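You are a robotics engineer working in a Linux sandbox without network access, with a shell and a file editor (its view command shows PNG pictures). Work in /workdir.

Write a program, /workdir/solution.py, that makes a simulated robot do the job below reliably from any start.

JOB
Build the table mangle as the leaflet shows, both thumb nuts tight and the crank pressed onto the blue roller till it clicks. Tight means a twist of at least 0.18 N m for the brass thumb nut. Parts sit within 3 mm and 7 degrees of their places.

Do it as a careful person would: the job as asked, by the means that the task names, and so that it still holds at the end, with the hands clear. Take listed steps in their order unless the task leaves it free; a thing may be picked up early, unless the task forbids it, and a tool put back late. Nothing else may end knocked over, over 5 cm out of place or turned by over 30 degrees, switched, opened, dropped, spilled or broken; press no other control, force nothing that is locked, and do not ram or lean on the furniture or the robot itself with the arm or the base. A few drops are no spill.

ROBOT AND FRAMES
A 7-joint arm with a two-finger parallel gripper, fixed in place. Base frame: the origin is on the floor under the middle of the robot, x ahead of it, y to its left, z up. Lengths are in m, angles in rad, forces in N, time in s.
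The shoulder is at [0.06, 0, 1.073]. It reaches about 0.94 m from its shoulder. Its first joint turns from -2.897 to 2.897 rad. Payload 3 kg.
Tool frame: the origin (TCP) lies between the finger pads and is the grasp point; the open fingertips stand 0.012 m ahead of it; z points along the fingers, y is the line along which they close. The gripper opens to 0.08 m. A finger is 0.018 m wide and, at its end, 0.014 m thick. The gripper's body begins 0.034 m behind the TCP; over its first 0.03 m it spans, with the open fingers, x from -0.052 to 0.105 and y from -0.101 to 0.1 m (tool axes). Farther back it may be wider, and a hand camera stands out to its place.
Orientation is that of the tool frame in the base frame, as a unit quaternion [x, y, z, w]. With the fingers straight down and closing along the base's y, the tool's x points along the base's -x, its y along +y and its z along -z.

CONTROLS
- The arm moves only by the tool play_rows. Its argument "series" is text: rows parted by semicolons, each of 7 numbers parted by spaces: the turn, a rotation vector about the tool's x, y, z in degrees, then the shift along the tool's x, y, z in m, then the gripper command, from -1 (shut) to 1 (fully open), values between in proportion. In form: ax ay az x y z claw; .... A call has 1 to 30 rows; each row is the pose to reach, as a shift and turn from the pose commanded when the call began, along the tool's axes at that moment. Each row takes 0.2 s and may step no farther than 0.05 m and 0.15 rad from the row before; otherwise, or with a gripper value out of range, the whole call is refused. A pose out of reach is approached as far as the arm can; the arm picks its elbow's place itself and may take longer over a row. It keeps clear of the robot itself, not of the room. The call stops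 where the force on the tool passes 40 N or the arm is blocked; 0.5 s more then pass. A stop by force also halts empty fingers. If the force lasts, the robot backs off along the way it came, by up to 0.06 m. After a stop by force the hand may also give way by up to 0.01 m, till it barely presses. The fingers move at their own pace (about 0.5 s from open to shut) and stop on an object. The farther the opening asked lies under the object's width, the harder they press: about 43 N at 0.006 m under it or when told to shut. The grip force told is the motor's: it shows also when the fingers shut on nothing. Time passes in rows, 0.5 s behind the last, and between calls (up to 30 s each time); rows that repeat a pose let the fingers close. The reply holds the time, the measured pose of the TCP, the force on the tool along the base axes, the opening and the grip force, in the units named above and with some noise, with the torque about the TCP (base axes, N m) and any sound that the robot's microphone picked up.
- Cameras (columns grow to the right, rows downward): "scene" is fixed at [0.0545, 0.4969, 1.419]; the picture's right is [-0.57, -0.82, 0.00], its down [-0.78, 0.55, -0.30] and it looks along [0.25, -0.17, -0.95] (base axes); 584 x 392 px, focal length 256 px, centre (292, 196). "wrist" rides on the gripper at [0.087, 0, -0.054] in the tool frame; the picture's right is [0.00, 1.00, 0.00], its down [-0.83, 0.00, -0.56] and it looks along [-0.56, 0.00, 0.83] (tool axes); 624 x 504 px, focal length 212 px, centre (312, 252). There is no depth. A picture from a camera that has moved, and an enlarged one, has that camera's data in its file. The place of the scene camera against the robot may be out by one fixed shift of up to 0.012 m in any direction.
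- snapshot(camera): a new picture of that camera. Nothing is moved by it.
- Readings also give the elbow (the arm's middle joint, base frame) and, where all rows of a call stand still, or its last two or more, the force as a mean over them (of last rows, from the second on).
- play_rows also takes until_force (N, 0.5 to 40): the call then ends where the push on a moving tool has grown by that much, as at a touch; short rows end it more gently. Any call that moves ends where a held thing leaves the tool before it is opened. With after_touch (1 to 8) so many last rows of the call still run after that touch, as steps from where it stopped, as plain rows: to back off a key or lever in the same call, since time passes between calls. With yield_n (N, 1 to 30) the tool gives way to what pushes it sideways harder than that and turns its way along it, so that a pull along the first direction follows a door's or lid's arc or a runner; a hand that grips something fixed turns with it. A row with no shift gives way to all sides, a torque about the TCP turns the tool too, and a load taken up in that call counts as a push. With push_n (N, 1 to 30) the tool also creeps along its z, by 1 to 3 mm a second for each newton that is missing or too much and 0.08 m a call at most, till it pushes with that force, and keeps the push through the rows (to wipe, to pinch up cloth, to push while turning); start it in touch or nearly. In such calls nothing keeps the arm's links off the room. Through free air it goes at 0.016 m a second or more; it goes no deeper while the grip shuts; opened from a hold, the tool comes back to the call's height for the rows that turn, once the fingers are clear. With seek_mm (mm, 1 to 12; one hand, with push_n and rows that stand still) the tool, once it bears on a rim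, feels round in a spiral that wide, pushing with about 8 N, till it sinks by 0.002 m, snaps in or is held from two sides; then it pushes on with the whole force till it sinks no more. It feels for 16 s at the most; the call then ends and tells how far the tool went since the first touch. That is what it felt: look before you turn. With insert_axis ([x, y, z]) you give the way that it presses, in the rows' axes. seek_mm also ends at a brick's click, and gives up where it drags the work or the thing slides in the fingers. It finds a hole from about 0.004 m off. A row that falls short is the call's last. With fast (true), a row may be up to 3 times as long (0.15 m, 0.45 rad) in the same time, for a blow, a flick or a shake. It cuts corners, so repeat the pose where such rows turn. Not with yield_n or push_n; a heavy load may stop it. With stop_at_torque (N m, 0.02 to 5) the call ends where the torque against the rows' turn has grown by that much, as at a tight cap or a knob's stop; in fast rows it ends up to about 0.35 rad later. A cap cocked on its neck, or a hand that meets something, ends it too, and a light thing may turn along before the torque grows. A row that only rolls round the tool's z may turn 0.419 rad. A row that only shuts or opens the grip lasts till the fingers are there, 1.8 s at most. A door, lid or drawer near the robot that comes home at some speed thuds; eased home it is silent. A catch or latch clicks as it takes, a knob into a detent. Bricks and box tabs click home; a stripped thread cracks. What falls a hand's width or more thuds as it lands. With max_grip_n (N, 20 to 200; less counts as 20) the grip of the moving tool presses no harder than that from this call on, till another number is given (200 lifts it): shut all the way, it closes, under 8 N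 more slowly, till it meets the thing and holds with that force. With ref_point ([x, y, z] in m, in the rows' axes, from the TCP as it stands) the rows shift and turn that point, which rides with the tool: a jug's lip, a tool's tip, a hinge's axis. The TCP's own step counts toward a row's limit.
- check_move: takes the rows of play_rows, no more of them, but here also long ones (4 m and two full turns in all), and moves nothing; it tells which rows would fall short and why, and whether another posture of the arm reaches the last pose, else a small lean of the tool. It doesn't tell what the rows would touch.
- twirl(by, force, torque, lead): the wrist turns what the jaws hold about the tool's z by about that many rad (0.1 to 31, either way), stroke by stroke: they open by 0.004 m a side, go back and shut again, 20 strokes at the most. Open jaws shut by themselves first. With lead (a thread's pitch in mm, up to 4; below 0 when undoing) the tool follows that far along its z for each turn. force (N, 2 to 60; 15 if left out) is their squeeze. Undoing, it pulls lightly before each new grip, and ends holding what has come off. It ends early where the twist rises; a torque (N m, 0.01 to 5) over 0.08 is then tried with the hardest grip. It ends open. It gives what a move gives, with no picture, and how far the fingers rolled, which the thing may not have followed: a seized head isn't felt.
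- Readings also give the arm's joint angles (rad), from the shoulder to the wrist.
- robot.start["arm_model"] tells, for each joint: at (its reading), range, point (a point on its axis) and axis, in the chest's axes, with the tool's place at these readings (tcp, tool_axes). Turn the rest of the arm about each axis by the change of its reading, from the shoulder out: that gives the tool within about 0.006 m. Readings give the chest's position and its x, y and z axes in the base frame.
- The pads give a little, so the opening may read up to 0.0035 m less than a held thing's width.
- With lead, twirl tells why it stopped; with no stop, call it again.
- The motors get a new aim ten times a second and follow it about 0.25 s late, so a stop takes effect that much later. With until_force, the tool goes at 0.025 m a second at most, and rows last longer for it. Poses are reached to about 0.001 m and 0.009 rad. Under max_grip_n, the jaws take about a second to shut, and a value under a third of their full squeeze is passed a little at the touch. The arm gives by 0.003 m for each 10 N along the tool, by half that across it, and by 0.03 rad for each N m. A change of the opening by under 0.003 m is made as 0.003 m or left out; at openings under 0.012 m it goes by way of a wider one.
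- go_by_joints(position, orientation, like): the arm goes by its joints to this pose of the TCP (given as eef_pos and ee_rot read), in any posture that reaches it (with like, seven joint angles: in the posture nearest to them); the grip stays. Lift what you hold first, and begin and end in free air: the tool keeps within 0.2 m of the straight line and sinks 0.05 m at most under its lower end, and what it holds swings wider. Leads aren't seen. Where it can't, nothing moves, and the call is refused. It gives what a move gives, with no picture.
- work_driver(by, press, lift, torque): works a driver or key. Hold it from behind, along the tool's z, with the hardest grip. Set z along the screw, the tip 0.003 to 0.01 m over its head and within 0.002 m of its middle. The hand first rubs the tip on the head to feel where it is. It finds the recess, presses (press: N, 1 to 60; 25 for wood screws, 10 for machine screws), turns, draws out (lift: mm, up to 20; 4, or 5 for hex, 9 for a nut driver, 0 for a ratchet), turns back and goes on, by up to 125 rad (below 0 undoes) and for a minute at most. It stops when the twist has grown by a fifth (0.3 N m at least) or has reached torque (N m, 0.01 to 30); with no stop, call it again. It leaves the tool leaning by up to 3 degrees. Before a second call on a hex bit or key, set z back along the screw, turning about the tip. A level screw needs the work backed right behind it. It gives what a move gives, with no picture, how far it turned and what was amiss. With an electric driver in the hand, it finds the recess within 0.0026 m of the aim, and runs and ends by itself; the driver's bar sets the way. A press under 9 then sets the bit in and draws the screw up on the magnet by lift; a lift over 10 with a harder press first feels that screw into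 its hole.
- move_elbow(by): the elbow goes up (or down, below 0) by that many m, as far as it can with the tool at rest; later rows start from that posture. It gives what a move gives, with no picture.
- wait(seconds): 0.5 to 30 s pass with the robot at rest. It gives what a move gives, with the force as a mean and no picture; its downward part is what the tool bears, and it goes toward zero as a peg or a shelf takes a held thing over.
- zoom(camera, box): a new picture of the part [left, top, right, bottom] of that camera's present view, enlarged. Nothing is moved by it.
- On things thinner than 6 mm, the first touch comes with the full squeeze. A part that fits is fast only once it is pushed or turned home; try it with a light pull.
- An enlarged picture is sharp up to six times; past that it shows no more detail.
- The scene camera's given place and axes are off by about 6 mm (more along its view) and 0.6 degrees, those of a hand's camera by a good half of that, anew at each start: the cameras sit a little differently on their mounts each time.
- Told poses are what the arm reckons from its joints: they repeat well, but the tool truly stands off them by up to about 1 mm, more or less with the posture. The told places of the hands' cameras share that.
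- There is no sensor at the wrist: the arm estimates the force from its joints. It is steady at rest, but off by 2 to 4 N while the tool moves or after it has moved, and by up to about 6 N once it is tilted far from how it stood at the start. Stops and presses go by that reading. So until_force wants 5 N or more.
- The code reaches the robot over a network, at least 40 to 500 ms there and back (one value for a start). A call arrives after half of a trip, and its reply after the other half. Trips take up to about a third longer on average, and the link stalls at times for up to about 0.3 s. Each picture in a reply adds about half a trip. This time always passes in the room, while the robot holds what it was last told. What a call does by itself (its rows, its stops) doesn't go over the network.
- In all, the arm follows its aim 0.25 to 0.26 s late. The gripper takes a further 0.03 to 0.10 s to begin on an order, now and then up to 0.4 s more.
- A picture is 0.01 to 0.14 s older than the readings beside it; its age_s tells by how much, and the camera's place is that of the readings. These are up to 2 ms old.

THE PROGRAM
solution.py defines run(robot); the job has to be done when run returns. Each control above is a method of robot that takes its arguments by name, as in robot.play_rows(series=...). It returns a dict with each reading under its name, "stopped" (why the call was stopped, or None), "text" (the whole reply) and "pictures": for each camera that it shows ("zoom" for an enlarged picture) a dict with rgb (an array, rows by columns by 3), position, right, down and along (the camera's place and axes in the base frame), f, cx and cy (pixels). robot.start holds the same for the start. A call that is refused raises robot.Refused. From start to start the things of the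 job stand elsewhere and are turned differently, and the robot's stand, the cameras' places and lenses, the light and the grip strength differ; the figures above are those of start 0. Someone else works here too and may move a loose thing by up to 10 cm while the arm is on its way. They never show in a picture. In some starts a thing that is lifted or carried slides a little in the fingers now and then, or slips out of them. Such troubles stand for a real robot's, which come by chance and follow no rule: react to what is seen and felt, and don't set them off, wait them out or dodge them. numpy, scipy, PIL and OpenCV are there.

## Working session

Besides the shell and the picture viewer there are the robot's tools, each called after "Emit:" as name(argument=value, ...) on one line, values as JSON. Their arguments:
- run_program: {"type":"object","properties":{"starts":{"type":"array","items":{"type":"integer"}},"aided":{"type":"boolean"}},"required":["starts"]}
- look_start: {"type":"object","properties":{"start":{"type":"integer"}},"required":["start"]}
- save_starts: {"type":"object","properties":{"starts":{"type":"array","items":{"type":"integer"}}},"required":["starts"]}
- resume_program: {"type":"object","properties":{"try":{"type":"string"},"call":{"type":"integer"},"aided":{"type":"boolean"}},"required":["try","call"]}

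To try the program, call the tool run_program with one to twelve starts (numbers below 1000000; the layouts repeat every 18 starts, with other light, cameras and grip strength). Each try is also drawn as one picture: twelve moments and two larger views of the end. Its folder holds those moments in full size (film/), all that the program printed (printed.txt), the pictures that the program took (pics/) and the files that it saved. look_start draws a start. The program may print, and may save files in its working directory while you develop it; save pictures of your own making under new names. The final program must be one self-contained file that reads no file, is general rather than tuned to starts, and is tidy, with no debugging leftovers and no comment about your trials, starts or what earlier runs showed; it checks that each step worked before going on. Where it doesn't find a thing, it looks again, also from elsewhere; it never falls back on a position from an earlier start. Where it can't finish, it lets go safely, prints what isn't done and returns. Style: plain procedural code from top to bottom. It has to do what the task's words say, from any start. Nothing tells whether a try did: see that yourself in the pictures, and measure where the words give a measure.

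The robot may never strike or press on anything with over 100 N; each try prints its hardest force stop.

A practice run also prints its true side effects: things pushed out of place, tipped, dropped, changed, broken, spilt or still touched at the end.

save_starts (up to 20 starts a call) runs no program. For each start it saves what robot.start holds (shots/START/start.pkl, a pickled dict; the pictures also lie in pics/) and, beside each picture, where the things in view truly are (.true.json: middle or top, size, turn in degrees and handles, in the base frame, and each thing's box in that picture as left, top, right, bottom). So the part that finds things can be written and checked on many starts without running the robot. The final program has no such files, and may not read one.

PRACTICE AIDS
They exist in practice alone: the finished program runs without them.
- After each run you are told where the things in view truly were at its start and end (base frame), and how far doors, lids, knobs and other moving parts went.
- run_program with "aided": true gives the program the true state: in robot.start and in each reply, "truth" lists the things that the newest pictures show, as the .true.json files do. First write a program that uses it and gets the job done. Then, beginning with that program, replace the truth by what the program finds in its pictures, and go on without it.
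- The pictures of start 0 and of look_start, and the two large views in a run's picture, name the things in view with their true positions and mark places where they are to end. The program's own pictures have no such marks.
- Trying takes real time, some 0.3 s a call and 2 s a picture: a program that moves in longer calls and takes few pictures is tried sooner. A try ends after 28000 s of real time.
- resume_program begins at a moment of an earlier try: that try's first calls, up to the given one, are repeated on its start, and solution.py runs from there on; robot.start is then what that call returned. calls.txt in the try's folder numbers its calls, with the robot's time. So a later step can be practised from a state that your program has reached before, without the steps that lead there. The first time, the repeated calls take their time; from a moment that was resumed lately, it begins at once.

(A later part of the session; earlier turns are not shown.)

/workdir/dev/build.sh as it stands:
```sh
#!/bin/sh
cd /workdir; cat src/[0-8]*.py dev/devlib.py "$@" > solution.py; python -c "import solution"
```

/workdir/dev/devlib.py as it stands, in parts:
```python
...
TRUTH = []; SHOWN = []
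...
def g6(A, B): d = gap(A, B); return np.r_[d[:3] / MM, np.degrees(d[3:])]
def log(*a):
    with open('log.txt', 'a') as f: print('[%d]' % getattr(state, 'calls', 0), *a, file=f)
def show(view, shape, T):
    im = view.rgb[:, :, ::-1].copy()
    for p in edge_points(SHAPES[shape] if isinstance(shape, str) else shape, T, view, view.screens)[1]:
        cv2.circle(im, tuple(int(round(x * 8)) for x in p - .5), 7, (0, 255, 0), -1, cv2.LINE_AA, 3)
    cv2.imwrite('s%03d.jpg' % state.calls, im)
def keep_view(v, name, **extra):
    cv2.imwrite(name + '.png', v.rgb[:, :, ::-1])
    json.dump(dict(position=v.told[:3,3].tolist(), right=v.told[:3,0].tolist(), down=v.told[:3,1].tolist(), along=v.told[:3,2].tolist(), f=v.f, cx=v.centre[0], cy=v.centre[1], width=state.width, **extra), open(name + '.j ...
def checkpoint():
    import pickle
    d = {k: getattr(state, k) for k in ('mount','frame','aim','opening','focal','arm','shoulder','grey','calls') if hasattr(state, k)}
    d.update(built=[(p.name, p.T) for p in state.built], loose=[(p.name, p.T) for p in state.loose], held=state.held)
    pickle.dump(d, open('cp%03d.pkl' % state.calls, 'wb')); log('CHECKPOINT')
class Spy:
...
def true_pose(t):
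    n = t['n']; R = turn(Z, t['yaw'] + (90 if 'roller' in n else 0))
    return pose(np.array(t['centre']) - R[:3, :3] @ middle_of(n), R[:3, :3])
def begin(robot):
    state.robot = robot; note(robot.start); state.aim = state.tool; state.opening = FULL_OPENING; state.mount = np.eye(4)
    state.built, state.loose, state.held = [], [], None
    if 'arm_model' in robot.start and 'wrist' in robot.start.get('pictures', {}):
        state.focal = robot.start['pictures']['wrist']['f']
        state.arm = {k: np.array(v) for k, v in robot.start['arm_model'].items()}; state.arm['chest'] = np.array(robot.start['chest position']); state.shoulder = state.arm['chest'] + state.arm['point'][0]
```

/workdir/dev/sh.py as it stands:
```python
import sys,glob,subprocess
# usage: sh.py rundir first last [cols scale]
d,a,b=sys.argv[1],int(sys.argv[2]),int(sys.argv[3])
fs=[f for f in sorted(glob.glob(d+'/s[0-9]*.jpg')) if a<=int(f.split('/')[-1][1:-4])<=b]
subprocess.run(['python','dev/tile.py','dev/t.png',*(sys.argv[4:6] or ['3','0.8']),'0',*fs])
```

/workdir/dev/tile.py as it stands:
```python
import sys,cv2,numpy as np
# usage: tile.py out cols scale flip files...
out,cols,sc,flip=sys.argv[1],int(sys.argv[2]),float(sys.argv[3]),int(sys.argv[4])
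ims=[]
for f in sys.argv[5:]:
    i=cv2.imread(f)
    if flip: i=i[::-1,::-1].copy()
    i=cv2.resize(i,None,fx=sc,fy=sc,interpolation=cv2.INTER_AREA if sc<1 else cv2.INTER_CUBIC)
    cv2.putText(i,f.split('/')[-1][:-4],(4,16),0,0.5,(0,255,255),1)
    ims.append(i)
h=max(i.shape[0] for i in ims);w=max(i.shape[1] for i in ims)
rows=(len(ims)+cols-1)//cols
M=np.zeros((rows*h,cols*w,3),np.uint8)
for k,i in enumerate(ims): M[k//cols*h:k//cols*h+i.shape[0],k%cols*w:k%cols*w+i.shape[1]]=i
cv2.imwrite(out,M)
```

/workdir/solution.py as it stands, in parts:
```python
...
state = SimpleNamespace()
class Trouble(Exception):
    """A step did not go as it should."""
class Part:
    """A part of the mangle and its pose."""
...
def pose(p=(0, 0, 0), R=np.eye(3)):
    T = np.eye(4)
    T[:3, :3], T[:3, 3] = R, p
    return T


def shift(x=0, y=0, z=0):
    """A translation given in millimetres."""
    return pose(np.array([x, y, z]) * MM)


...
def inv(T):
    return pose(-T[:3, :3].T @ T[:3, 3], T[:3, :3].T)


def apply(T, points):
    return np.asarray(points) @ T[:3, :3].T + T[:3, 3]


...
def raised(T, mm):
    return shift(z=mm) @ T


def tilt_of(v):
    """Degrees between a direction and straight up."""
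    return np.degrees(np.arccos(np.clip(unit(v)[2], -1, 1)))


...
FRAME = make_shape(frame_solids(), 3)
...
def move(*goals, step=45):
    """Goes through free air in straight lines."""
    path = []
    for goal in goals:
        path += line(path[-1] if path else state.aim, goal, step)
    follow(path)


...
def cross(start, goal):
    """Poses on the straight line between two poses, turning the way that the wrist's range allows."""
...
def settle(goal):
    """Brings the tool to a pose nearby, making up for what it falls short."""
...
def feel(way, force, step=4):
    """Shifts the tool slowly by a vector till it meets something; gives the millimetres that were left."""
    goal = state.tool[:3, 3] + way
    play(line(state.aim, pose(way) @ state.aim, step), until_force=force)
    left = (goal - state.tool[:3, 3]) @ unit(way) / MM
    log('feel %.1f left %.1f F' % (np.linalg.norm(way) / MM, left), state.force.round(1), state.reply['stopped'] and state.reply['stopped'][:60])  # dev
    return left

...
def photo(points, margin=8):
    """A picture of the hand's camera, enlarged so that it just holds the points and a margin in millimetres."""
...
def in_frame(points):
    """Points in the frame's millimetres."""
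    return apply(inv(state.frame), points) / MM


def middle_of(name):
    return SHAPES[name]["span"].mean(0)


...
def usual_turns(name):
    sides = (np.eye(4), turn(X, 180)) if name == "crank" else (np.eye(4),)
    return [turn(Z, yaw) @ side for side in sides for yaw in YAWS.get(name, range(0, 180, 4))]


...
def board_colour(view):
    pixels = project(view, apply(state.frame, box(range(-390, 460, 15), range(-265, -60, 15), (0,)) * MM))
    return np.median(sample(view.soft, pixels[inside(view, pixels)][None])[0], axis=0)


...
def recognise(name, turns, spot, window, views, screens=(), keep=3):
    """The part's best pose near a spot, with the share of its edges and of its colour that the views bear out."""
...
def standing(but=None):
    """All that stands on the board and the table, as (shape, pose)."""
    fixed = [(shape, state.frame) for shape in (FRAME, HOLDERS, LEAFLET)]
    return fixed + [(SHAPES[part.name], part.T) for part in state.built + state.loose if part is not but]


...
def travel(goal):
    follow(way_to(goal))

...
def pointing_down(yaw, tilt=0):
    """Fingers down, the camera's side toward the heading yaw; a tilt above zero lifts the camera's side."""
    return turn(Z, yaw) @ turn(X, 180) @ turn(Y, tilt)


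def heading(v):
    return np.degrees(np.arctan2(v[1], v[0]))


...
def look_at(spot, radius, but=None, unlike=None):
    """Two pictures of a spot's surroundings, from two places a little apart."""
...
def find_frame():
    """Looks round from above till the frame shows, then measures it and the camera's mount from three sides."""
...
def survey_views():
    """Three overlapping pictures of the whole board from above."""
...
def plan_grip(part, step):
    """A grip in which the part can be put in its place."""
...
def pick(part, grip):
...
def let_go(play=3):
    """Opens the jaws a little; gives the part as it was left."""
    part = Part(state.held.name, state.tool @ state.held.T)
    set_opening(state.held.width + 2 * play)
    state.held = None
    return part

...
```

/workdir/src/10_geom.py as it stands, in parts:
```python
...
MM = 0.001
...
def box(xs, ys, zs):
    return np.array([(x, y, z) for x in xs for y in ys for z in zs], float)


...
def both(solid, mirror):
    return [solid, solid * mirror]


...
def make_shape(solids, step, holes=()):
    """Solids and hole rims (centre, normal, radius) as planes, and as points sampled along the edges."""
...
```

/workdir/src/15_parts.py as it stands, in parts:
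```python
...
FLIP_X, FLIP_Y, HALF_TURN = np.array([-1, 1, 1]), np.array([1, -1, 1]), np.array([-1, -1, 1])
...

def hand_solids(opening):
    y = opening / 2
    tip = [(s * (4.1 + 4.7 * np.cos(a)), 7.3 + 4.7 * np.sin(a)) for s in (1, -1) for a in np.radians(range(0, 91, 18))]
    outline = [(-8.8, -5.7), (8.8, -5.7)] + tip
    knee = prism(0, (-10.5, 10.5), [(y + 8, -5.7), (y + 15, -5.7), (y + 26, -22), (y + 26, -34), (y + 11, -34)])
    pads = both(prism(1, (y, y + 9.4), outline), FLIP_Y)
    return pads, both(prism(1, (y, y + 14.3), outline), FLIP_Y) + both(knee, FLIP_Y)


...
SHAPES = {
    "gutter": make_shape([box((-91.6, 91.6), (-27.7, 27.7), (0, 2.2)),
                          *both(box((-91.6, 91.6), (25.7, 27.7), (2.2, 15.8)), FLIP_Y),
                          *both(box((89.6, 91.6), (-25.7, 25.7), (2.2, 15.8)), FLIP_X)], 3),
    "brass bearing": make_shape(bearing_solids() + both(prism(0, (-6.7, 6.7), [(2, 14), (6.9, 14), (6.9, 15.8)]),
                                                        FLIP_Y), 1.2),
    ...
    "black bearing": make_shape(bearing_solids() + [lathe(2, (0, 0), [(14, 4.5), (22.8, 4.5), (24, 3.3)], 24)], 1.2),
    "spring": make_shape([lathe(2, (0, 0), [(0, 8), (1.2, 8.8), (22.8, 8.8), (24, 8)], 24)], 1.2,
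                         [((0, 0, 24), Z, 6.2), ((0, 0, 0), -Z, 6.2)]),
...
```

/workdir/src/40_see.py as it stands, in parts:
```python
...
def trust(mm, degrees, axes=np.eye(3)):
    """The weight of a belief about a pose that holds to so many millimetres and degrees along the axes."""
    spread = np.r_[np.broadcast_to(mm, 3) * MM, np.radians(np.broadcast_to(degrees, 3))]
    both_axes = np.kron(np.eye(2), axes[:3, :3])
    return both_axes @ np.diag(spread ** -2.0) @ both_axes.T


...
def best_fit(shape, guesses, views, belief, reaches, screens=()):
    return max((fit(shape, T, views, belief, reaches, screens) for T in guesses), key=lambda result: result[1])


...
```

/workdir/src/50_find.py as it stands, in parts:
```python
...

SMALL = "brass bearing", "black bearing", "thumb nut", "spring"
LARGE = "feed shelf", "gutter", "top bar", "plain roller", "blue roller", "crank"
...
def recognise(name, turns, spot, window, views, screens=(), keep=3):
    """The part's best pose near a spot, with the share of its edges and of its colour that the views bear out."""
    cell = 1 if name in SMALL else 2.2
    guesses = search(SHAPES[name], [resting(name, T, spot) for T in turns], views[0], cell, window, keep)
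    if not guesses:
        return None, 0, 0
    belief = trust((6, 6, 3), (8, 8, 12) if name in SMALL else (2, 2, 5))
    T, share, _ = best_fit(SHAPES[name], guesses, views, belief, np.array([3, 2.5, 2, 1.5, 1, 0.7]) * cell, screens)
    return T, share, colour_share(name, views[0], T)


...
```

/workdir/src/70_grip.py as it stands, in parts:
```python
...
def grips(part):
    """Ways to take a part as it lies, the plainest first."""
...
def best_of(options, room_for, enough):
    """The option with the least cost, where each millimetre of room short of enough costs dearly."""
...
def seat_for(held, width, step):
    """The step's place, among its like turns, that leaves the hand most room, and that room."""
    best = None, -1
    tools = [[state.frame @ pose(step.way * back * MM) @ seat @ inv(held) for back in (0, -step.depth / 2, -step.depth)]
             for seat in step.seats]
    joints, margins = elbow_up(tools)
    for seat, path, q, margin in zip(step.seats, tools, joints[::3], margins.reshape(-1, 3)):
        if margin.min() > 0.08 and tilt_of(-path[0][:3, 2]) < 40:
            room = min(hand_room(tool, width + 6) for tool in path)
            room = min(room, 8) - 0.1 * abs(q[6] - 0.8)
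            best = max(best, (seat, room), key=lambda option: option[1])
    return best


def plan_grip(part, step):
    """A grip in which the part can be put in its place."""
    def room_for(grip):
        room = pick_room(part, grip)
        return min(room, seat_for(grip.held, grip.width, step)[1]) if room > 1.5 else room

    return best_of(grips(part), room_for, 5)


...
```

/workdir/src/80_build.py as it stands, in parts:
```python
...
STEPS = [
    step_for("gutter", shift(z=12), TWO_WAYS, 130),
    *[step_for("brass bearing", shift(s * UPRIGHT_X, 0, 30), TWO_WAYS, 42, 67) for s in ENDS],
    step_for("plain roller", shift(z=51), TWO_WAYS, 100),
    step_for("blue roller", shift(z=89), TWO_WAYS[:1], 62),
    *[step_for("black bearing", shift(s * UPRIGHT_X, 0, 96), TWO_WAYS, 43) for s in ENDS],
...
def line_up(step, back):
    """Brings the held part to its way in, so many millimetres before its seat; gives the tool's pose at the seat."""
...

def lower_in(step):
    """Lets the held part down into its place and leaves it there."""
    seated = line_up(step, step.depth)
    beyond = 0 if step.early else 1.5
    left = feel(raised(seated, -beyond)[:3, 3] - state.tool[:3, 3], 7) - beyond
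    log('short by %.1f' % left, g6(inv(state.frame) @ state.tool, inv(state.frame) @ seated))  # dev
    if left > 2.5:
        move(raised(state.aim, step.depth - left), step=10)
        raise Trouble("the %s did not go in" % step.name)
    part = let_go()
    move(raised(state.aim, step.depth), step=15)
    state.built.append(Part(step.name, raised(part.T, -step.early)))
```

View /workdir/dev/t.png

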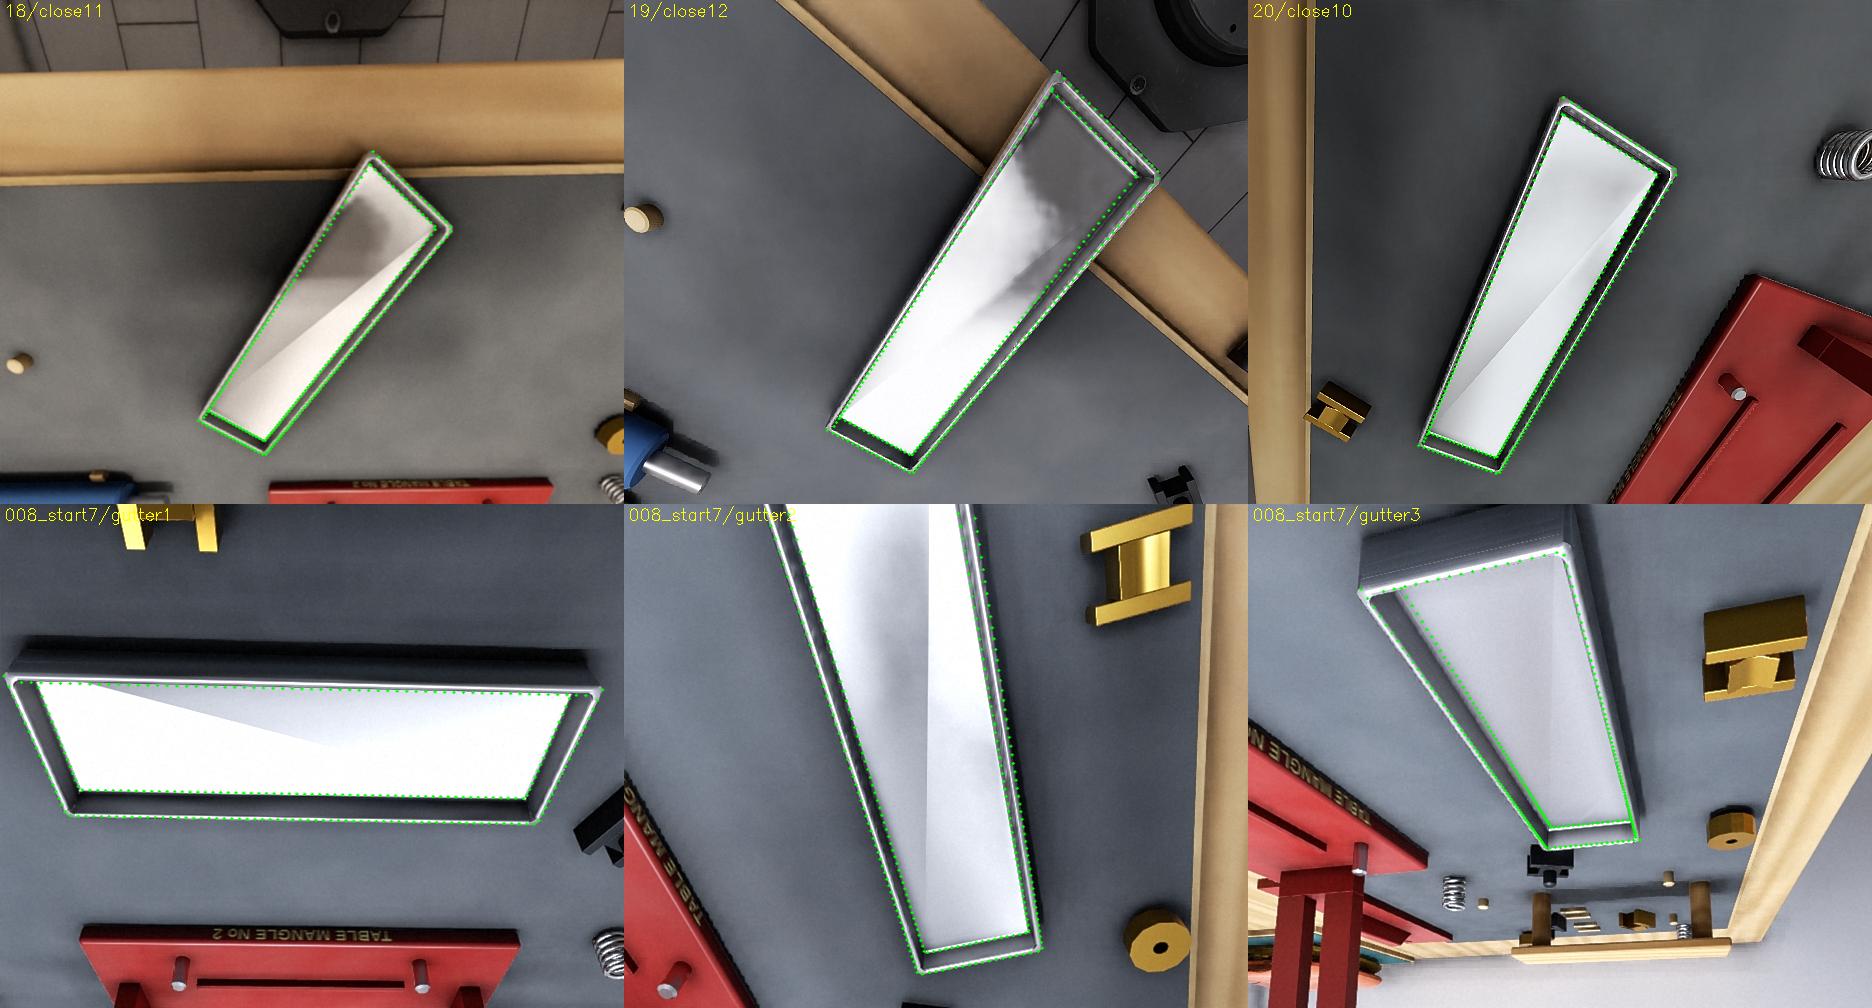

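```bash
cd /workdir; python - <<'E'
import re
p='src/15_parts.py'; s=open(p).read()
a=s.index('    "gutter": make_shape('); b=s.index('    "brass bearing"')
s=s[:a]+'    "gutter": gutter_shape(),\n'+s[b:]
s=s.replace('''def hand_solids(opening):''','''def gutter_shape():
    """The gutter's walls mirror the board, so only the edges of its floor and the outline of its rim count."""
    shape = make_shape([box((-92, 92), (-27.9, 27.9), (0, 3.5)), *both(box((-92, 92), (24.2, 27.9), (3.5, 14.5)), FLIP_Y),
                        *both(box((88.6, 92), (-24.2, 24.2), (3.5, 14.5)), FLIP_X)], 3)
    keep = (shape["p"][:, 2] > MM) & (np.abs(shape["along"][:, 2]) < 0.5)
    shape.update({key: shape[key][keep] for key in ("p", "along", "n1", "n2")}, sharp=shape["p"][keep, 2] < 8 * MM)
    return shape


def hand_solids(opening):''')
s=s.replace("[(0, 8), (1.2, 8.8), (22.8, 8.8), (24, 8)]","[(0, 7.6), (1.2, 8.5), (22.8, 8.5), (24, 7.6)]")
open(p,'w').write(s)
p='src/50_find.py'; s=open(p).read()
s=s.replace('''    belief = trust((6, 6, 3), (8, 8, 12) if name in SMALL else (2, 2, 5))
    T, share, _ = best_fit(SHAPES[name], guesses, views, belief, np.array([3, 2.5, 2, 1.5, 1, 0.7]) * cell, screens)
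''','''    reaches = np.array([3, 2.5, 2, 1.5, 1, 0.7]) * cell
    T, share, _ = best_fit(SHAPES[name], guesses, views, trust((6, 6, 0.3), (0.1, 0.1, 8)), reaches, screens)
    leaning = best_fit(SHAPES[name], [T, *guesses], views, trust((6, 6, 3), 8 if name in SMALL else 3), reaches, screens)
    if leaning[1] > share + 0.06:
        T, share, _ = leaning
''')
open(p,'w').write(s)
p='src/70_grip.py'; s=open(p).read()
s=s.replace("room = min(room, 8) - 0.1","room = min(room, 12) - 0.1")
s=s.replace("return min(room, seat_for(grip.held, grip.width, step)[1]) if room > 1.5 else room","return min(room + 4, seat_for(grip.held, grip.width, step)[1]) if room > 1.5 else room")
s=s.replace("return best_of(grips(part), room_for, 5)","return best_of(grips(part), room_for, 9)")
open(p,'w').write(s)
E
export OMP_NUM_THREADS=1; python dev/o_close.py spring,gutter; dev/build.sh dev/t_aided.py
```

```text
spring         29 share [0.72 0.75 0.83 0.93] col [0.79 0.86 0.95] exy [0.76 1.38 1.49] ez [-1.3  -0.33  0.31]
gutter         15 share [0.69 0.72 0.82 0.93] col [0.93 0.97 1.  ] exy [1.13 3.18 7.3 ] ez [-1.78 -0.86 -0.11]
```

Emit:
run_program(starts=[7], aided=true)

```text
start 7: the program ran to its end; ended at 115 s after 64 calls; force stops 0; side effects: wr low0 is still touched; picture: runs/013_start7/film.png
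truly, at the start (base frame, m): table mangle frame middle [0.663, -0.001, 0.808], turned -91.0 degrees; mangle gutter middle [0.49, 0.002, 0.737], turned -91.0 degrees; plain roller middle [0.68, -0.316, 0.748], turned -179.0 degrees; drive roller middle [0.605, -0.326, 0.748], turned 177.0 degrees; brass bearing middle [0.489, 0.314, 0.736], turned -149.0 degrees; black bearing middle [0.573, 0.304, 0.741], turned -174.0 degrees; coil spring middle [0.613, 0.17, 0.741], turned -91.0 degrees; brass bearing middle [0.416, -0.032, 0.736], turned 89.0 degrees; black bearing middle [0.527, 0.134, 0.741], turned 66.0 degrees; coil spring middle [0.446, 0.379, 0.741], turned -155.0 degrees; mangle top bar middle [0.731, 0.244, 0.742], turned -91.0 degrees; feed shelf middle [0.496, 0.232, 0.757], turned 179.0 degrees; brass thumb nut middle [0.614, 0.367, 0.737], turned 87.0 degrees; brass thumb nut middle [0.415, 0.105, 0.737], turned -57.0 degrees; black roller crank middle [0.477, -0.264, 0.739], turned -3.0 degrees; grey work board middle [0.559, -0.029, 0.732], turned -91.0 degrees
truly, at the end (base frame, m): table mangle frame middle [0.663, -0.001, 0.808], turned -91.0 degrees; mangle gutter middle [0.673, -0.002, 0.749], turned -91.0 degrees; plain roller middle [0.68, -0.316, 0.748], turned -179.0 degrees; drive roller middle [0.605, -0.326, 0.748], turned 177.0 degrees; brass bearing middle [0.581, 0.0, 0.941], turned 89.0 degrees; black bearing middle [0.573, 0.304, 0.741], turned -174.0 degrees; coil spring middle [0.613, 0.17, 0.741], turned -91.0 degrees; brass bearing middle [0.416, -0.032, 0.736], turned 89.0 degrees; black bearing middle [0.527, 0.134, 0.741], turned 66.0 degrees; coil spring middle [0.446, 0.379, 0.741], turned -155.0 degrees; mangle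 top bar middle [0.731, 0.244, 0.742], turned -91.0 degrees; feed shelf middle [0.496, 0.232, 0.757], turned 179.0 degrees; brass thumb nut middle [0.614, 0.367, 0.737], turned 87.0 degrees; brass thumb nut middle [0.415, 0.105, 0.737], turned -57.0 degrees; black roller crank middle [0.477, -0.264, 0.739], turned -3.0 degrees; grey work board middle [0.559, -0.029, 0.732], turned -91.0 degrees
the brass bearing did not go in
```

```bash
cd /workdir; cat runs/013_start7/log.txt | head -40; python dev/sh.py runs/013_start7 20 64 4 0.7
```

```text
[2] overview 0 0.8578137068362924
[12] calibrated [0.86 0.86 0.83 0.72 0.79] chi 13 [ 1.71  2.29 -0.68 -0.46  0.06  0.09]
[18] CHECKPOINT
[18] ===== gutter
[22] seen 0.96 1.00 [  0.76   0.13   0.18  -1.09   0.58 179.95]
[22] grip (31, 0, 18) tilt 0 69.4
[24] hover fit 0.80 [ 0.    0.79 -0.19 -0.19  0.39  0.03]
[26] feel 30.2 left -0.7 F [ 0.7 -0.6  0. ] None
[27] gripped w 55.4 of 55.4 F [-0.3 -0.5  2.5] [ 0.68  0.61 -0.54 -0.13  0.1   0.05]
[29] in hand 0.65/0.69 w 55.1 [-0.16 -0.21  0.1  -0.08  0.31  0.03]
[29] seat room 1.1
[31] in hand 0.78/0.78 w 55.1 [ 0.26  0.04 -0.28  0.03  0.12  0.07]
[32] frame here 0.87 [-0.47  0.08  0.47 -0.06  0.03 -0.03]
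[38] feel 131.3 left 2.0 F [-1.2 -0.8  4.9] None
[38] short by 0.5 [ 0.11  0.2   0.5   0.28 -0.15  0.24]
[40] CHECKPOINT
[40] ===== brass bearing
[44] seen 0.92 1.00 [   0.54    0.24    1.15   -0.11   -0.08 -179.79]
[44] grip (0, 3, 7) tilt 15 37
[47] hover fit 0.94 [ 0.25 -0.28  0.12 -0.79 -0.09  0.03]
[49] feel 29.4 left 0.5 F [-1.4 -0.3  1.2] None
[50] gripped w 22.9 of 23.0 F [-1.3 -0.5  1.2] [-0.32  0.67  0.56 -0.06  0.01  0.1 ]
[52] in hand 0.94/0.94 w 22.9 [-0.66  0.01  0.13  0.3  -1.1  -0.09]
[52] seat room 5.1
[54] in hand 0.91/0.91 w 22.9 [ 0.12  0.04  0.06 -0.14  0.49 -0.18]
[55] frame here 0.82 [ 0.54  0.67  0.46  0.12  0.19 -0.03]
[60] feel 41.9 left 7.9 F [-1.5 -1.2  1. ] stopped in row 11: the force on the tool changed by as much 
[60] short by 7.9 [-0.41  0.04  7.91  0.1  -0.07  0.14]
[61] TROUBLE the brass bearing did not go in
[64] gutter [ 1.1  0.6 19.6] 0 0
[64] plain roller [315.   12.9  18.6] 90 -88
[64] blue roller [326.2 -61.9  18.6] 90 -92
[64] brass bearing [  0.7 -91.4 211.7] 16 180
[64] black bearing [-303.1 -104.5   11.7] 0 -83
[64] spring [-169.8  -62.3   11.7] 0 0
[64] brass bearing [  35.5 -255.9    6.7] 0 180
[64] black bearing [-132.4 -147.7   11.7] 0 157
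[64] spring [-376.  -232.8   11.7] 0 -64
[64] top bar [-245.8   54.5   12.6] 0 0
[64] feed shelf [-229.8 -180.3   27.7] 0 -90
```

View /workdir/dev/t.png

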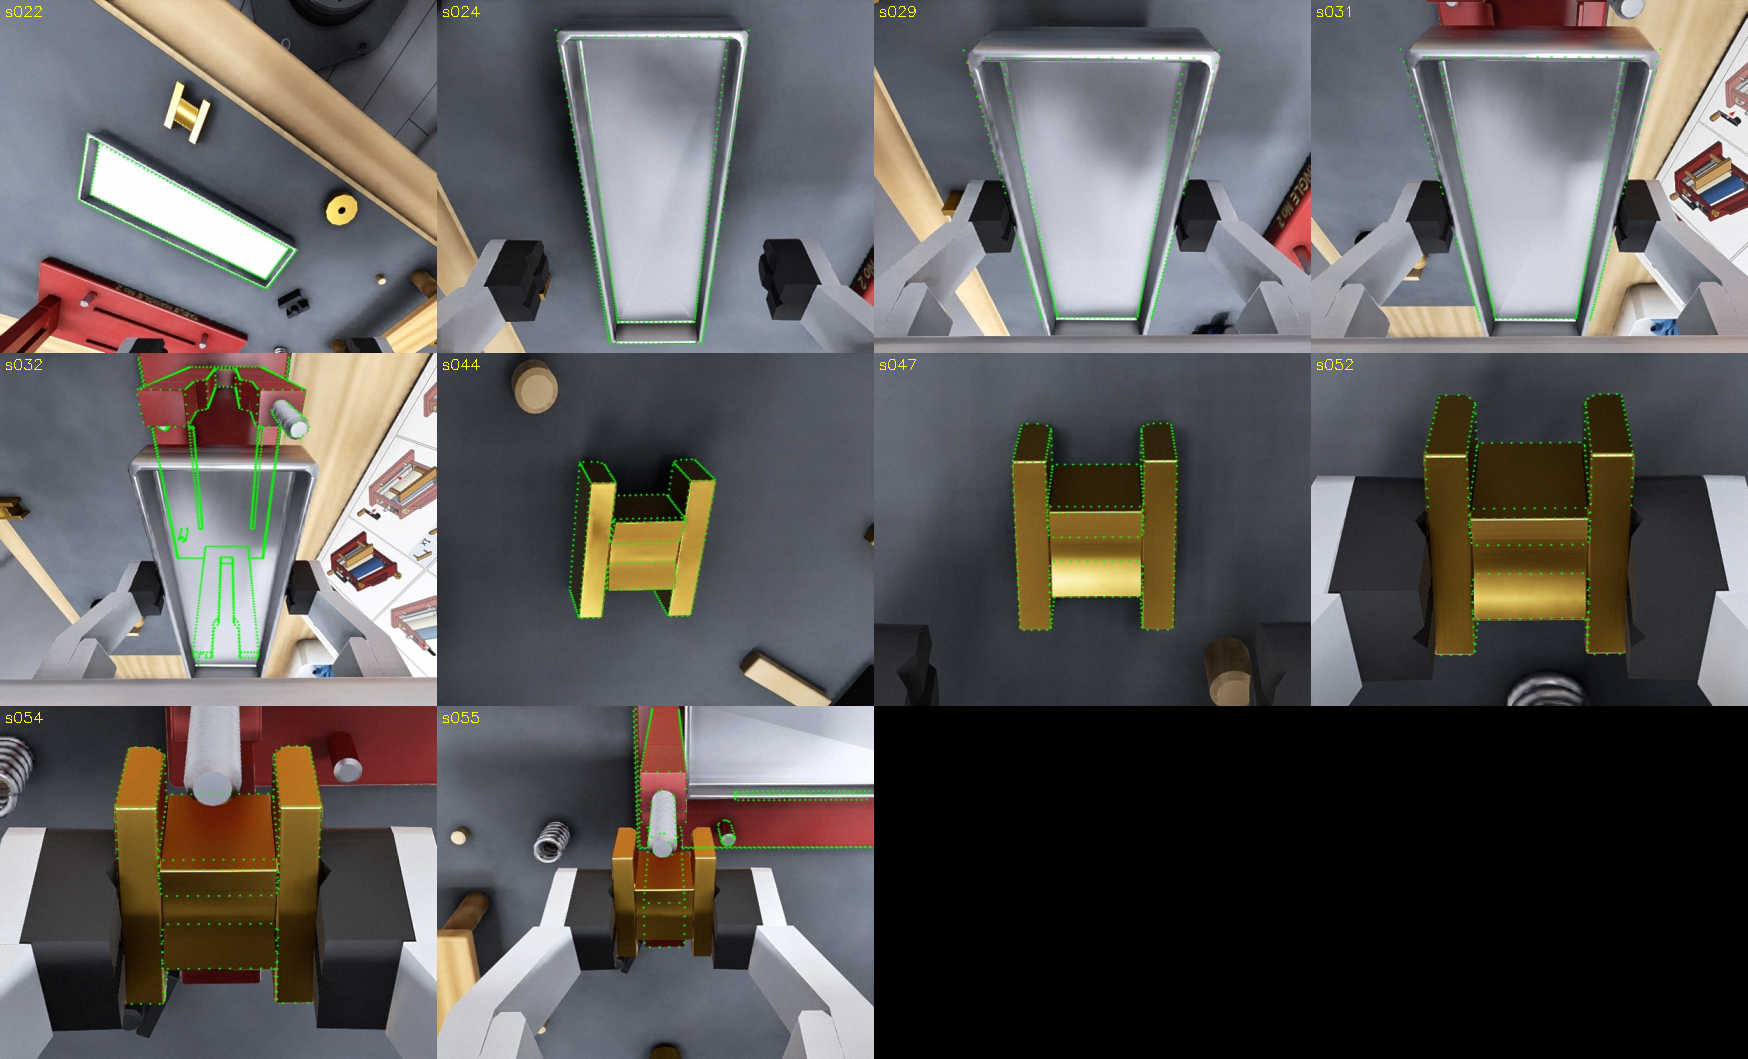

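```bash
cd /workdir; grep -E "^(37|38|39|56|57|58|59|60|61) " runs/013_start7/replies.txt | cut -c1-700
```

```text
37 play_rows {'until_force': 7} t: 65.7 | eef_pos: [0.6734, 0.0313, 0.7691] | ee_rot: [0.711, 0.703, -0.001, 0.004] | ft_force: [-0.4, -0.3, 0.9] | ft_torque: [0.04, -0.08, 0.02] | grip_width: 0.0551 | finger_force: 36.9 | joint angles: [-0.023, 0.679, 0.072, 1.941, -0.105, 0.522, 1.705] | elbow: [0.323, -0.0, 1.267] | joints allow a turn about the tool's z of: [1.047, -5.934] | chest position: [-0.0002, -0.0001, 1.073] | chest axes: [[1.0, 0.0, 0.0], [0.0, 1.0, 0.0], [0.0, 0.0, 1.0]]
38 play_rows {'until_force': 7} t: 67.0 | eef_pos: [0.6733, 0.0312, 0.7594] | ee_rot: [0.711, 0.703, -0.001, 0.003] | ft_force: [-1.2, -0.8, 4.9] | ft_torque: [0.22, 0.05, -0.09] | grip_width: 0.0554 | finger_force: 36.9 | joint angles: [-0.021, 0.703, 0.07, 1.93, -0.103, 0.511, 1.703] | elbow: [0.3271, -0.0, 1.261] | joints allow a turn about the tool's z of: [1.047, -5.934] | chest position: [-0.0003, -0.0001, 1.073] | chest axes: [[1.0, 0.0, 0.0001], [0.0, 1.0, 0.0], [-0.0001, 0.0, 1.0]]
39 play_rows {} t: 68.0 | eef_pos: [0.674, 0.0315, 0.7595] | ee_rot: [0.711, 0.703, -0.001, 0.001] | ft_force: [-0.3, -1.0, 4.3] | mean force: [-0.52, -0.86, 4.5] | ft_torque: [0.17, 0.07, -0.09] | grip_width: 0.0612 | finger_force: 0.0 | joint angles: [-0.023, 0.705, 0.072, 1.927, -0.103, 0.515, 1.702] | elbow: [0.3271, -0.0, 1.26] | joints allow a turn about the tool's z of: [1.047, -5.934] | chest position: [-0.0003, -0.0001, 1.073] | chest axes: [[1.0, 0.0, 0.0001], [0.0, 1.0, 0.0], [-0.0001, 0.0, 1.0]]
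56 play_rows {} t: 98.5 | eef_pos: [0.6711, 0.0985, 0.8836] | ee_rot: [0.99, -0.009, 0.14, 0.003] | ft_force: [-1.8, -0.8, -1.3] | ft_torque: [0.23, -0.07, 0.04] | grip_width: 0.0229 | finger_force: 37.3 | joint angles: [-0.613, 0.552, 0.763, 2.096, -0.901, 0.496, -2.33] | elbow: [0.2701, -0.0778, 1.3109] | joints allow a turn about the tool's z of: [5.76, -1.396] | chest position: [-0.0002, -0.0001, 1.073] | chest axes: [[1.0, 0.0, 0.0], [0.0, 1.0, 0.0], [0.0, 0.0, 1.0]]
57 play_rows {} t: 99.6 | eef_pos: [0.6712, 0.0982, 0.884] | ee_rot: [0.991, -0.013, 0.135, -0.001] | ft_force: [-1.3, -0.6, -1.3] | ft_torque: [0.18, -0.13, -0.11] | grip_width: 0.0229 | finger_force: 36.8 | joint angles: [-0.62, 0.557, 0.771, 2.093, -0.881, 0.506, -2.339] | elbow: [0.2701, -0.079, 1.3099] | joints allow a turn about the tool's z of: [5.76, -1.396] | chest position: [-0.0002, -0.0001, 1.073] | chest axes: [[1.0, 0.0, 0.0], [0.0, 1.0, 0.0], [0.0, 0.0, 1.0]]
58 play_rows {} t: 100.7 | eef_pos: [0.6712, 0.0982, 0.8841] | ee_rot: [0.991, -0.013, 0.135, -0.001] | ft_force: [-1.4, -0.7, -1.3] | ft_torque: [0.18, -0.13, -0.11] | grip_width: 0.0229 | finger_force: 37.2 | joint angles: [-0.62, 0.555, 0.771, 2.093, -0.881, 0.506, -2.339] | elbow: [0.2701, -0.079, 1.3099] | joints allow a turn about the tool's z of: [5.76, -1.396] | chest position: [-0.0002, -0.0001, 1.073] | chest axes: [[1.0, 0.0, 0.0], [0.0, 1.0, 0.0], [0.0, 0.0, 1.0]]
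59 play_rows {} t: 101.7 | eef_pos: [0.6713, 0.0991, 0.884] | ee_rot: [0.99, -0.01, 0.137, 0.001] | ft_force: [-1.1, 0.3, -1.3] | ft_torque: [0.08, -0.15, -0.13] | grip_width: 0.0229 | finger_force: 37.0 | joint angles: [-0.614, 0.553, 0.766, 2.094, -0.892, 0.501, -2.334] | elbow: [0.2699, -0.0779, 1.311] | joints allow a turn about the tool's z of: [5.76, -1.396] | chest position: [-0.0002, -0.0001, 1.073] | chest axes: [[1.0, 0.0, 0.0], [0.0, 1.0, 0.0], [0.0, 0.0, 1.0]]
60 play_rows {'until_force': 7} t: 104.6 | eef_pos: [0.6714, 0.0992, 0.85] | ee_rot: [0.99, -0.01, 0.138, 0.001] | ft_force: [-1.5, -1.2, 1.0] | ft_torque: [0.11, -0.01, -0.08] | grip_width: 0.0229 | finger_force: 37.8 | joint angles: [-0.552, 0.616, 0.686, 2.073, -0.977, 0.459, -2.269] | elbow: [0.2869, -0.078, 1.2939] | joints allow a turn about the tool's z of: [5.76, -1.396] | chest position: [-0.0002, -0.0001, 1.073] | chest axes: [[1.0, 0.0, 0.0], [0.0, 1.0, 0.0], [0.0, 0.0, 1.0]] | stopped in row 11: the force on the tool changed by as much as was asked; the commanded pose now lies on the row's line, as far along as the tool got
61 play_rows {} t: 106.3 | eef_pos: [0.6713, 0.0987, 0.8843] | ee_rot: [0.99, -0.01, 0.138, 0.001] | ft_force: [-0.9, -1.0, -1.9] | ft_torque: [0.1, -0.19, -0.1] | grip_width: 0.0229 | finger_force: 37.0 | joint angles: [-0.611, 0.55, 0.761, 2.096, -0.887, 0.499, -2.339] | elbow: [0.2701, -0.0771, 1.311] | joints allow a turn about the tool's z of: [5.76, -1.396] | chest position: [-0.0002, -0.0001, 1.073] | chest axes: [[1.0, 0.0, 0.0], [0.0, 1.0, 0.0], [0.0, 0.0, 1.0]]
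```

View /workdir/runs/013_start7/s055.jpg

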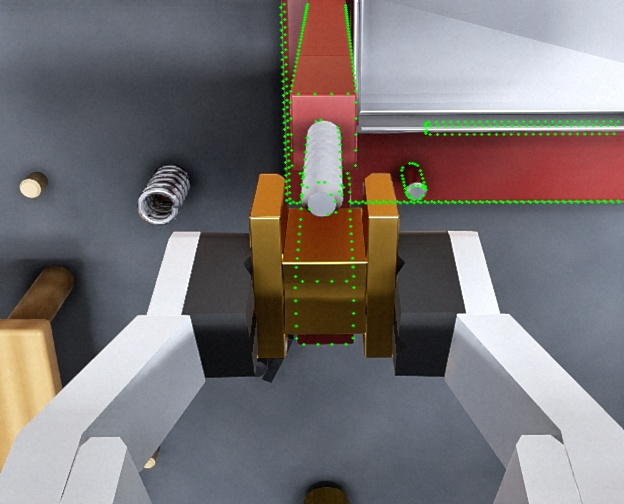

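```bash
cd /workdir; python - <<'E'
p='src/80_build.py'; s=open(p).read()
a=s.index('def lower_in(step):')
s=s[:a]+'''def work_in(seated, step, force, enough):
    """Feels the held part along its way to the seat, trying a little to each side where it catches.
    Tells whether it came within so many millimetres."""
    way = state.frame[:3, :3] @ step.way
    u, v = (state.frame[:3, :3] @ axis for axis in (Y, np.cross(step.way, Y)))
    for a, b in (0, 0), (1, 0), (-1, 0), (0, 1), (0, -1), (1.5, 1.5), (-1.5, -1.5), (1.5, -1.5), (-1.5, 1.5):
        if a or b:
            settle(pose((a * u + b * v - (left + 2.5) * way) * MM) @ seated)
        beyond = 0 if step.early else 1.5
        left = feel(way * ((seated - state.tool)[:3, 3] @ way + beyond * MM), force) - beyond
        log('short by %.1f' % left, g6(inv(state.frame) @ state.tool, inv(state.frame) @ seated))  # dev
        if left < enough:
            return True
    move(pose(-way * (step.depth - left) * MM) @ state.aim, step=10)
    return False


def lower_in(step):
    """Lets the held part down into its place and leaves it there."""
    if not work_in(line_up(step, step.depth), step, 12, 2):
        raise Trouble("the %s did not go in" % step.name)
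    part = let_go()
    move(raised(state.aim, step.depth), step=15)
    state.built.append(Part(step.name, raised(part.T, -step.early)))
'''
open(p,'w').write(s)
p='dev/devlib.py'; s=open(p).read()
s=s.replace("held=state.held)\n","held=state.held, truth=TRUTH)\n")
s+='''def resume(robot):
    import pickle, base64
    d = pickle.loads(base64.b64decode(CP)); begin(robot)
    TRUTH[:] = d.pop('truth', TRUTH)
    for k, v in d.items(): setattr(state, k, [Part(*p) for p in v] if k in ('built', 'loose') else v)
def report():
    for t in TRUTH:
        if t['n'] in SHAPES and t['call'] >= state.calls - 1: log(t['n'], in_frame(t['centre']).round(1), t['tilt'], round((t['yaw'] - heading(state.frame[:, 0]) + 180) % 360 - 180))
CP = None
'''
open(p,'w').write(s)
E
cat > dev/resume.sh <<'E'
#!/bin/sh
# usage: resume.sh checkpoint.pkl extra.py
cd /workdir; cp="$1"; shift; cat src/[0-8]*.py dev/devlib.py "$@" > solution.py; echo "CP = '$(base64 -w0 $cp)'" >> solution.py; python -c "import solution"
E
chmod +x dev/resume.sh
cat > dev/t_aided.py <<'E'
def fetch(step):
    checkpoint(); log('=====', step.name)
    part = [p for p in state.loose if p.name == step.name][0]
    spot = apply(part.T, middle_of(part.name))
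    views = look_at(spot, 24 if step.name in SMALL else 125, part)
    T, e, c = recognise(step.name, usual_turns(step.name), spot, 10, views, standing(part))
    log('seen %.2f %.2f' % (e, c), g6(T, part.T)); show(views[1], part.name, T); part.T = T
    grip = plan_grip(part, step)
    log('grip', grip.point, 'tilt %.0f' % tilt_of(-grip.tool[:3, 2]), grip.opening)
    pick(part, grip)
def run(robot):
    robot = Spy(robot); state.debug = 0
    if CP: resume(robot)
    else:
        begin(robot); find_frame()
        V = survey_views(); state.grey = board_colour(V[1])
        for i, v in enumerate(V): keep_view(v, 'wide%d' % i)
        json.dump(TRUTH, open('truth.json', 'w')); np.save('cal.npy', [state.mount, state.frame])
        state.loose = [Part(t['n'], true_pose(t)) for t in TRUTH if t['n'] in SHAPES]
    try:
        for step in STEPS[len(state.built):10]:
            fetch(step)
            lower_in(step)
        checkpoint()
    except Trouble as e: log('TROUBLE', e); print(e)
    travel(state.frame @ shift(0, -90, 220) @ pointing_down(-90)); v = photo(apply(state.frame, FRAME['corners'])); keep_view(v, 'end')
    report()
E
dev/resume.sh runs/013_start7/cp040.pkl dev/t_aided.py; sed -n 38,42p runs/013_start7/calls.txt | cut -c1-150
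```

```text
38 67.0 s play_rows
39 68.0 s play_rows
40 70.7 s play_rows
41 74.5 s play_rows
42 74.6 s zoom
```

Emit:
resume_program(try="013_start7", call=40, aided=true)

```text
start 7: the program crashed; ended at 229 s after 91 calls; force stops 0; side effects: none; picture: runs/014_start7/film.png
truly, at the start (base frame, m): table mangle frame middle [0.663, -0.001, 0.808], turned -91.0 degrees; mangle gutter middle [0.49, 0.002, 0.737], turned -91.0 degrees; plain roller middle [0.68, -0.316, 0.748], turned -179.0 degrees; drive roller middle [0.605, -0.326, 0.748], turned 177.0 degrees; brass bearing middle [0.489, 0.314, 0.736], turned -149.0 degrees; black bearing middle [0.573, 0.304, 0.741], turned -174.0 degrees; coil spring middle [0.613, 0.17, 0.741], turned -91.0 degrees; brass bearing middle [0.416, -0.032, 0.736], turned 89.0 degrees; black bearing middle [0.527, 0.134, 0.741], turned 66.0 degrees; coil spring middle [0.446, 0.379, 0.741], turned -155.0 degrees; mangle top bar middle [0.731, 0.244, 0.742], turned -91.0 degrees; feed shelf middle [0.496, 0.232, 0.757], turned 179.0 degrees; brass thumb nut middle [0.614, 0.367, 0.737], turned 87.0 degrees; brass thumb nut middle [0.415, 0.105, 0.737], turned -57.0 degrees; black roller crank middle [0.477, -0.264, 0.739], turned -3.0 degrees; grey work board middle [0.559, -0.029, 0.732], turned -91.0 degrees
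truly, at the end (base frame, m): table mangle frame middle [0.663, -0.001, 0.808], turned -91.0 degrees; mangle gutter middle [0.673, -0.002, 0.749], turned -91.0 degrees; plain roller middle [0.672, -0.001, 0.78], turned 179.0 degrees; drive roller middle [0.672, -0.012, 0.818], turned 179.0 degrees; brass bearing middle [0.674, 0.099, 0.766], turned -91.0 degrees; black bearing middle [0.573, 0.304, 0.741], turned -174.0 degrees; coil spring middle [0.613, 0.17, 0.741], turned -91.0 degrees; black bearing middle [0.527, 0.134, 0.741], turned 66.0 degrees; mangle top bar middle [0.731, 0.244, 0.742], turned -91.0 degrees; feed shelf middle [0.496, 0.232, 0.757], turned 179.0 degrees; brass thumb nut middle [0.614, 0.367, 0.737], turned 87.0 degrees; brass thumb nut middle [0.415, 0.105, 0.737], turned -57.0 degrees; black roller crank middle [0.477, -0.264, 0.739], turned -3.0 degrees; grey work board middle [0.56, -0.029, 0.732], turned -91.0 degrees; folded orange tee middle [0.985, 0.416, 0.76], turned -89.0 degrees; folded yellow tee middle [0.995, 0.42, 0.739], turned -91.0 degrees
Traceback (most recent call last):
  File "solution.py", line 1289, in run
    fetch(step)
    ~~~~~^^^^^^
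  File "solution.py", line 1276, in fetch
    log('grip', grip.point, 'tilt %.0f' % tilt_of(-grip.tool[:3, 2]), grip.opening)
                ^^^^^^^^^^
AttributeError: 'NoneType' object has no attribute 'point'
```

```bash
cd /workdir; cat runs/014_start7/log.txt; grep -i -o -E "^[0-9]+ |sound[^|]*|heard[^|]*|thud[^|]*|click[^|]*" runs/014_start7/replies.txt | grep -B1 -i -E "[a-z]" | head; python dev/sh.py runs/014_start7 78 140 5 0.56
```

```text
[40] CHECKPOINT
[40] ===== brass bearing
[44] seen 0.91 1.00 [   0.49    0.2     0.86   -0.08   -0.06 -179.73]
[44] grip (0, 3, 7) tilt 15 37
[47] hover fit 0.95 [ 0.46 -0.31  0.34 -0.95 -0.03  0.04]
[49] feel 29.5 left -0.1 F [-1.5 -1.   2.1] None
[50] gripped w 22.9 of 23.0 F [-1.6 -1.2  2.2] [ 0.01  0.11 -0.05 -0.12 -0.2  -0.03]
[52] in hand 0.95/0.95 w 22.9 [-0.93 -0.    0.01  0.31 -1.3   0.02]
[52] seat room 4.5
[54] in hand 0.90/0.90 w 22.9 [ 0.3   0.03  0.01 -0.12  1.44 -0.19]
[55] frame here 0.85 [ 0.43  0.66  0.27  0.07  0.16 -0.05]
[60] feel 41.9 left 0.4 F [-1.9 -1.2  1.8] None
[60] short by 0.4 [-0.13 -0.4   0.44  0.05  0.13  0.09]
[62] CHECKPOINT
[62] ===== brass bearing
[66] seen 0.92 1.00 [ 1.5   0.14  0.45  0.06 -0.03  0.08]
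[66] grip (0, -3, 7) tilt 10 37
[69] hover fit 0.94 [-0.55 -0.31  0.94 -0.36  0.51 -0.08]
[71] feel 29.9 left 0.5 F [-1.   0.1  0.9] None
[72] gripped w 22.6 of 23.0 F [-1.4  0.1  0.9] [ 0.01  0.04  0.58  0.05 -0.07  0.11]
[74] in hand 0.90/0.91 w 22.6 [ 0.02  0.04  0.46 -0.26  0.32 -0.02]
[74] seat room 6.2
[76] in hand 0.91/0.92 w 22.6 [ 0.09  0.21 -0.02 -0.53  0.12 -0.52]
[77] frame here 0.88 [ 0.21 -0.29  0.34 -0.09 -0.16  0.02]
[82] feel 41.6 left 0.3 F [-0.9 -0.7  0.1] None
[82] short by 0.3 [-0.54  0.01  0.33  0.09  0.36  0.13]
[84] CHECKPOINT
[84] ===== plain roller
[88] seen 0.90 0.94 [  0.02  -0.43   0.23   0.    -0.02 178.2 ]
[88] grip (-31, 0, 0) tilt 8 52
[90] hover fit 0.90 [ 0.3   0.18 -0.03 -0.08  0.01 -0.21]
[92] feel 30.3 left 0.8 F [-0.2 -1.4  0.4] None
[93] gripped w 37.4 of 38.0 F [-0.4 -1.   0.7] [-0.07  0.24  0.46 -0.06 -0.02  0.12]
[95] in hand 0.88/0.88 w 37.4 [ 0.03  0.02  0.   -0.04 -0.02  0.1 ]
[95] seat room 6.9
[98] in hand 0.90/0.90 w 37.4 [-0.01 -0.03  0.07 -0.07  0.08  0.04]
[99] frame here 0.83 [ 0.01  0.39  0.46 -0.03 -0.01 -0.02]
[104] feel 101.4 left 1.3 F [-2.4  0.2  1.3] None
[104] short by -0.2 [ 0.38 -0.15 -0.21  0.13 -0.03  0.05]
[106] CHECKPOINT
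[106] ===== blue roller
[110] seen 0.88 0.86 [-0.32 -0.26  0.07  0.1  -0.01  2.09]
[110] grip (0, 0, 0) tilt 16 52
[112] hover fit 0.89 [ 0.42 -0.51  0.09 -0.05  0.01  0.07]
[114] feel 31.0 left -0.8 F [-0.6 -1.4  0.9] None
[115] gripped w 37.4 of 38.0 F [-4.3 -1.3  0.4] [ 0.09 -0.21 -0.66 -0.01  0.1   0.04]
[117] in hand 0.72/0.91 w 37.4 [-0.82  0.02 -0.21 -0.03  0.15  0.13]
[117] seat room 9.7
[119] in hand 0.90/0.90 w 37.4 [ 0.05 -0.01  0.11  0.01  0.    0.01]
[120] frame here 0.86 [-0.32  0.22  0.41 -0.03 -0.01 -0.04]
[125] feel 63.4 left 0.7 F [-0.8 -1.8 -0.1] None
[125] short by -0.8 [ 0.44  0.07 -0.81  0.12  0.14 -0.05]
[127] CHECKPOINT
[127] ===== black bearing
[131] seen 0.96 1.00 [   0.12    0.05    0.6    -0.06   -0.02 -179.48]
```

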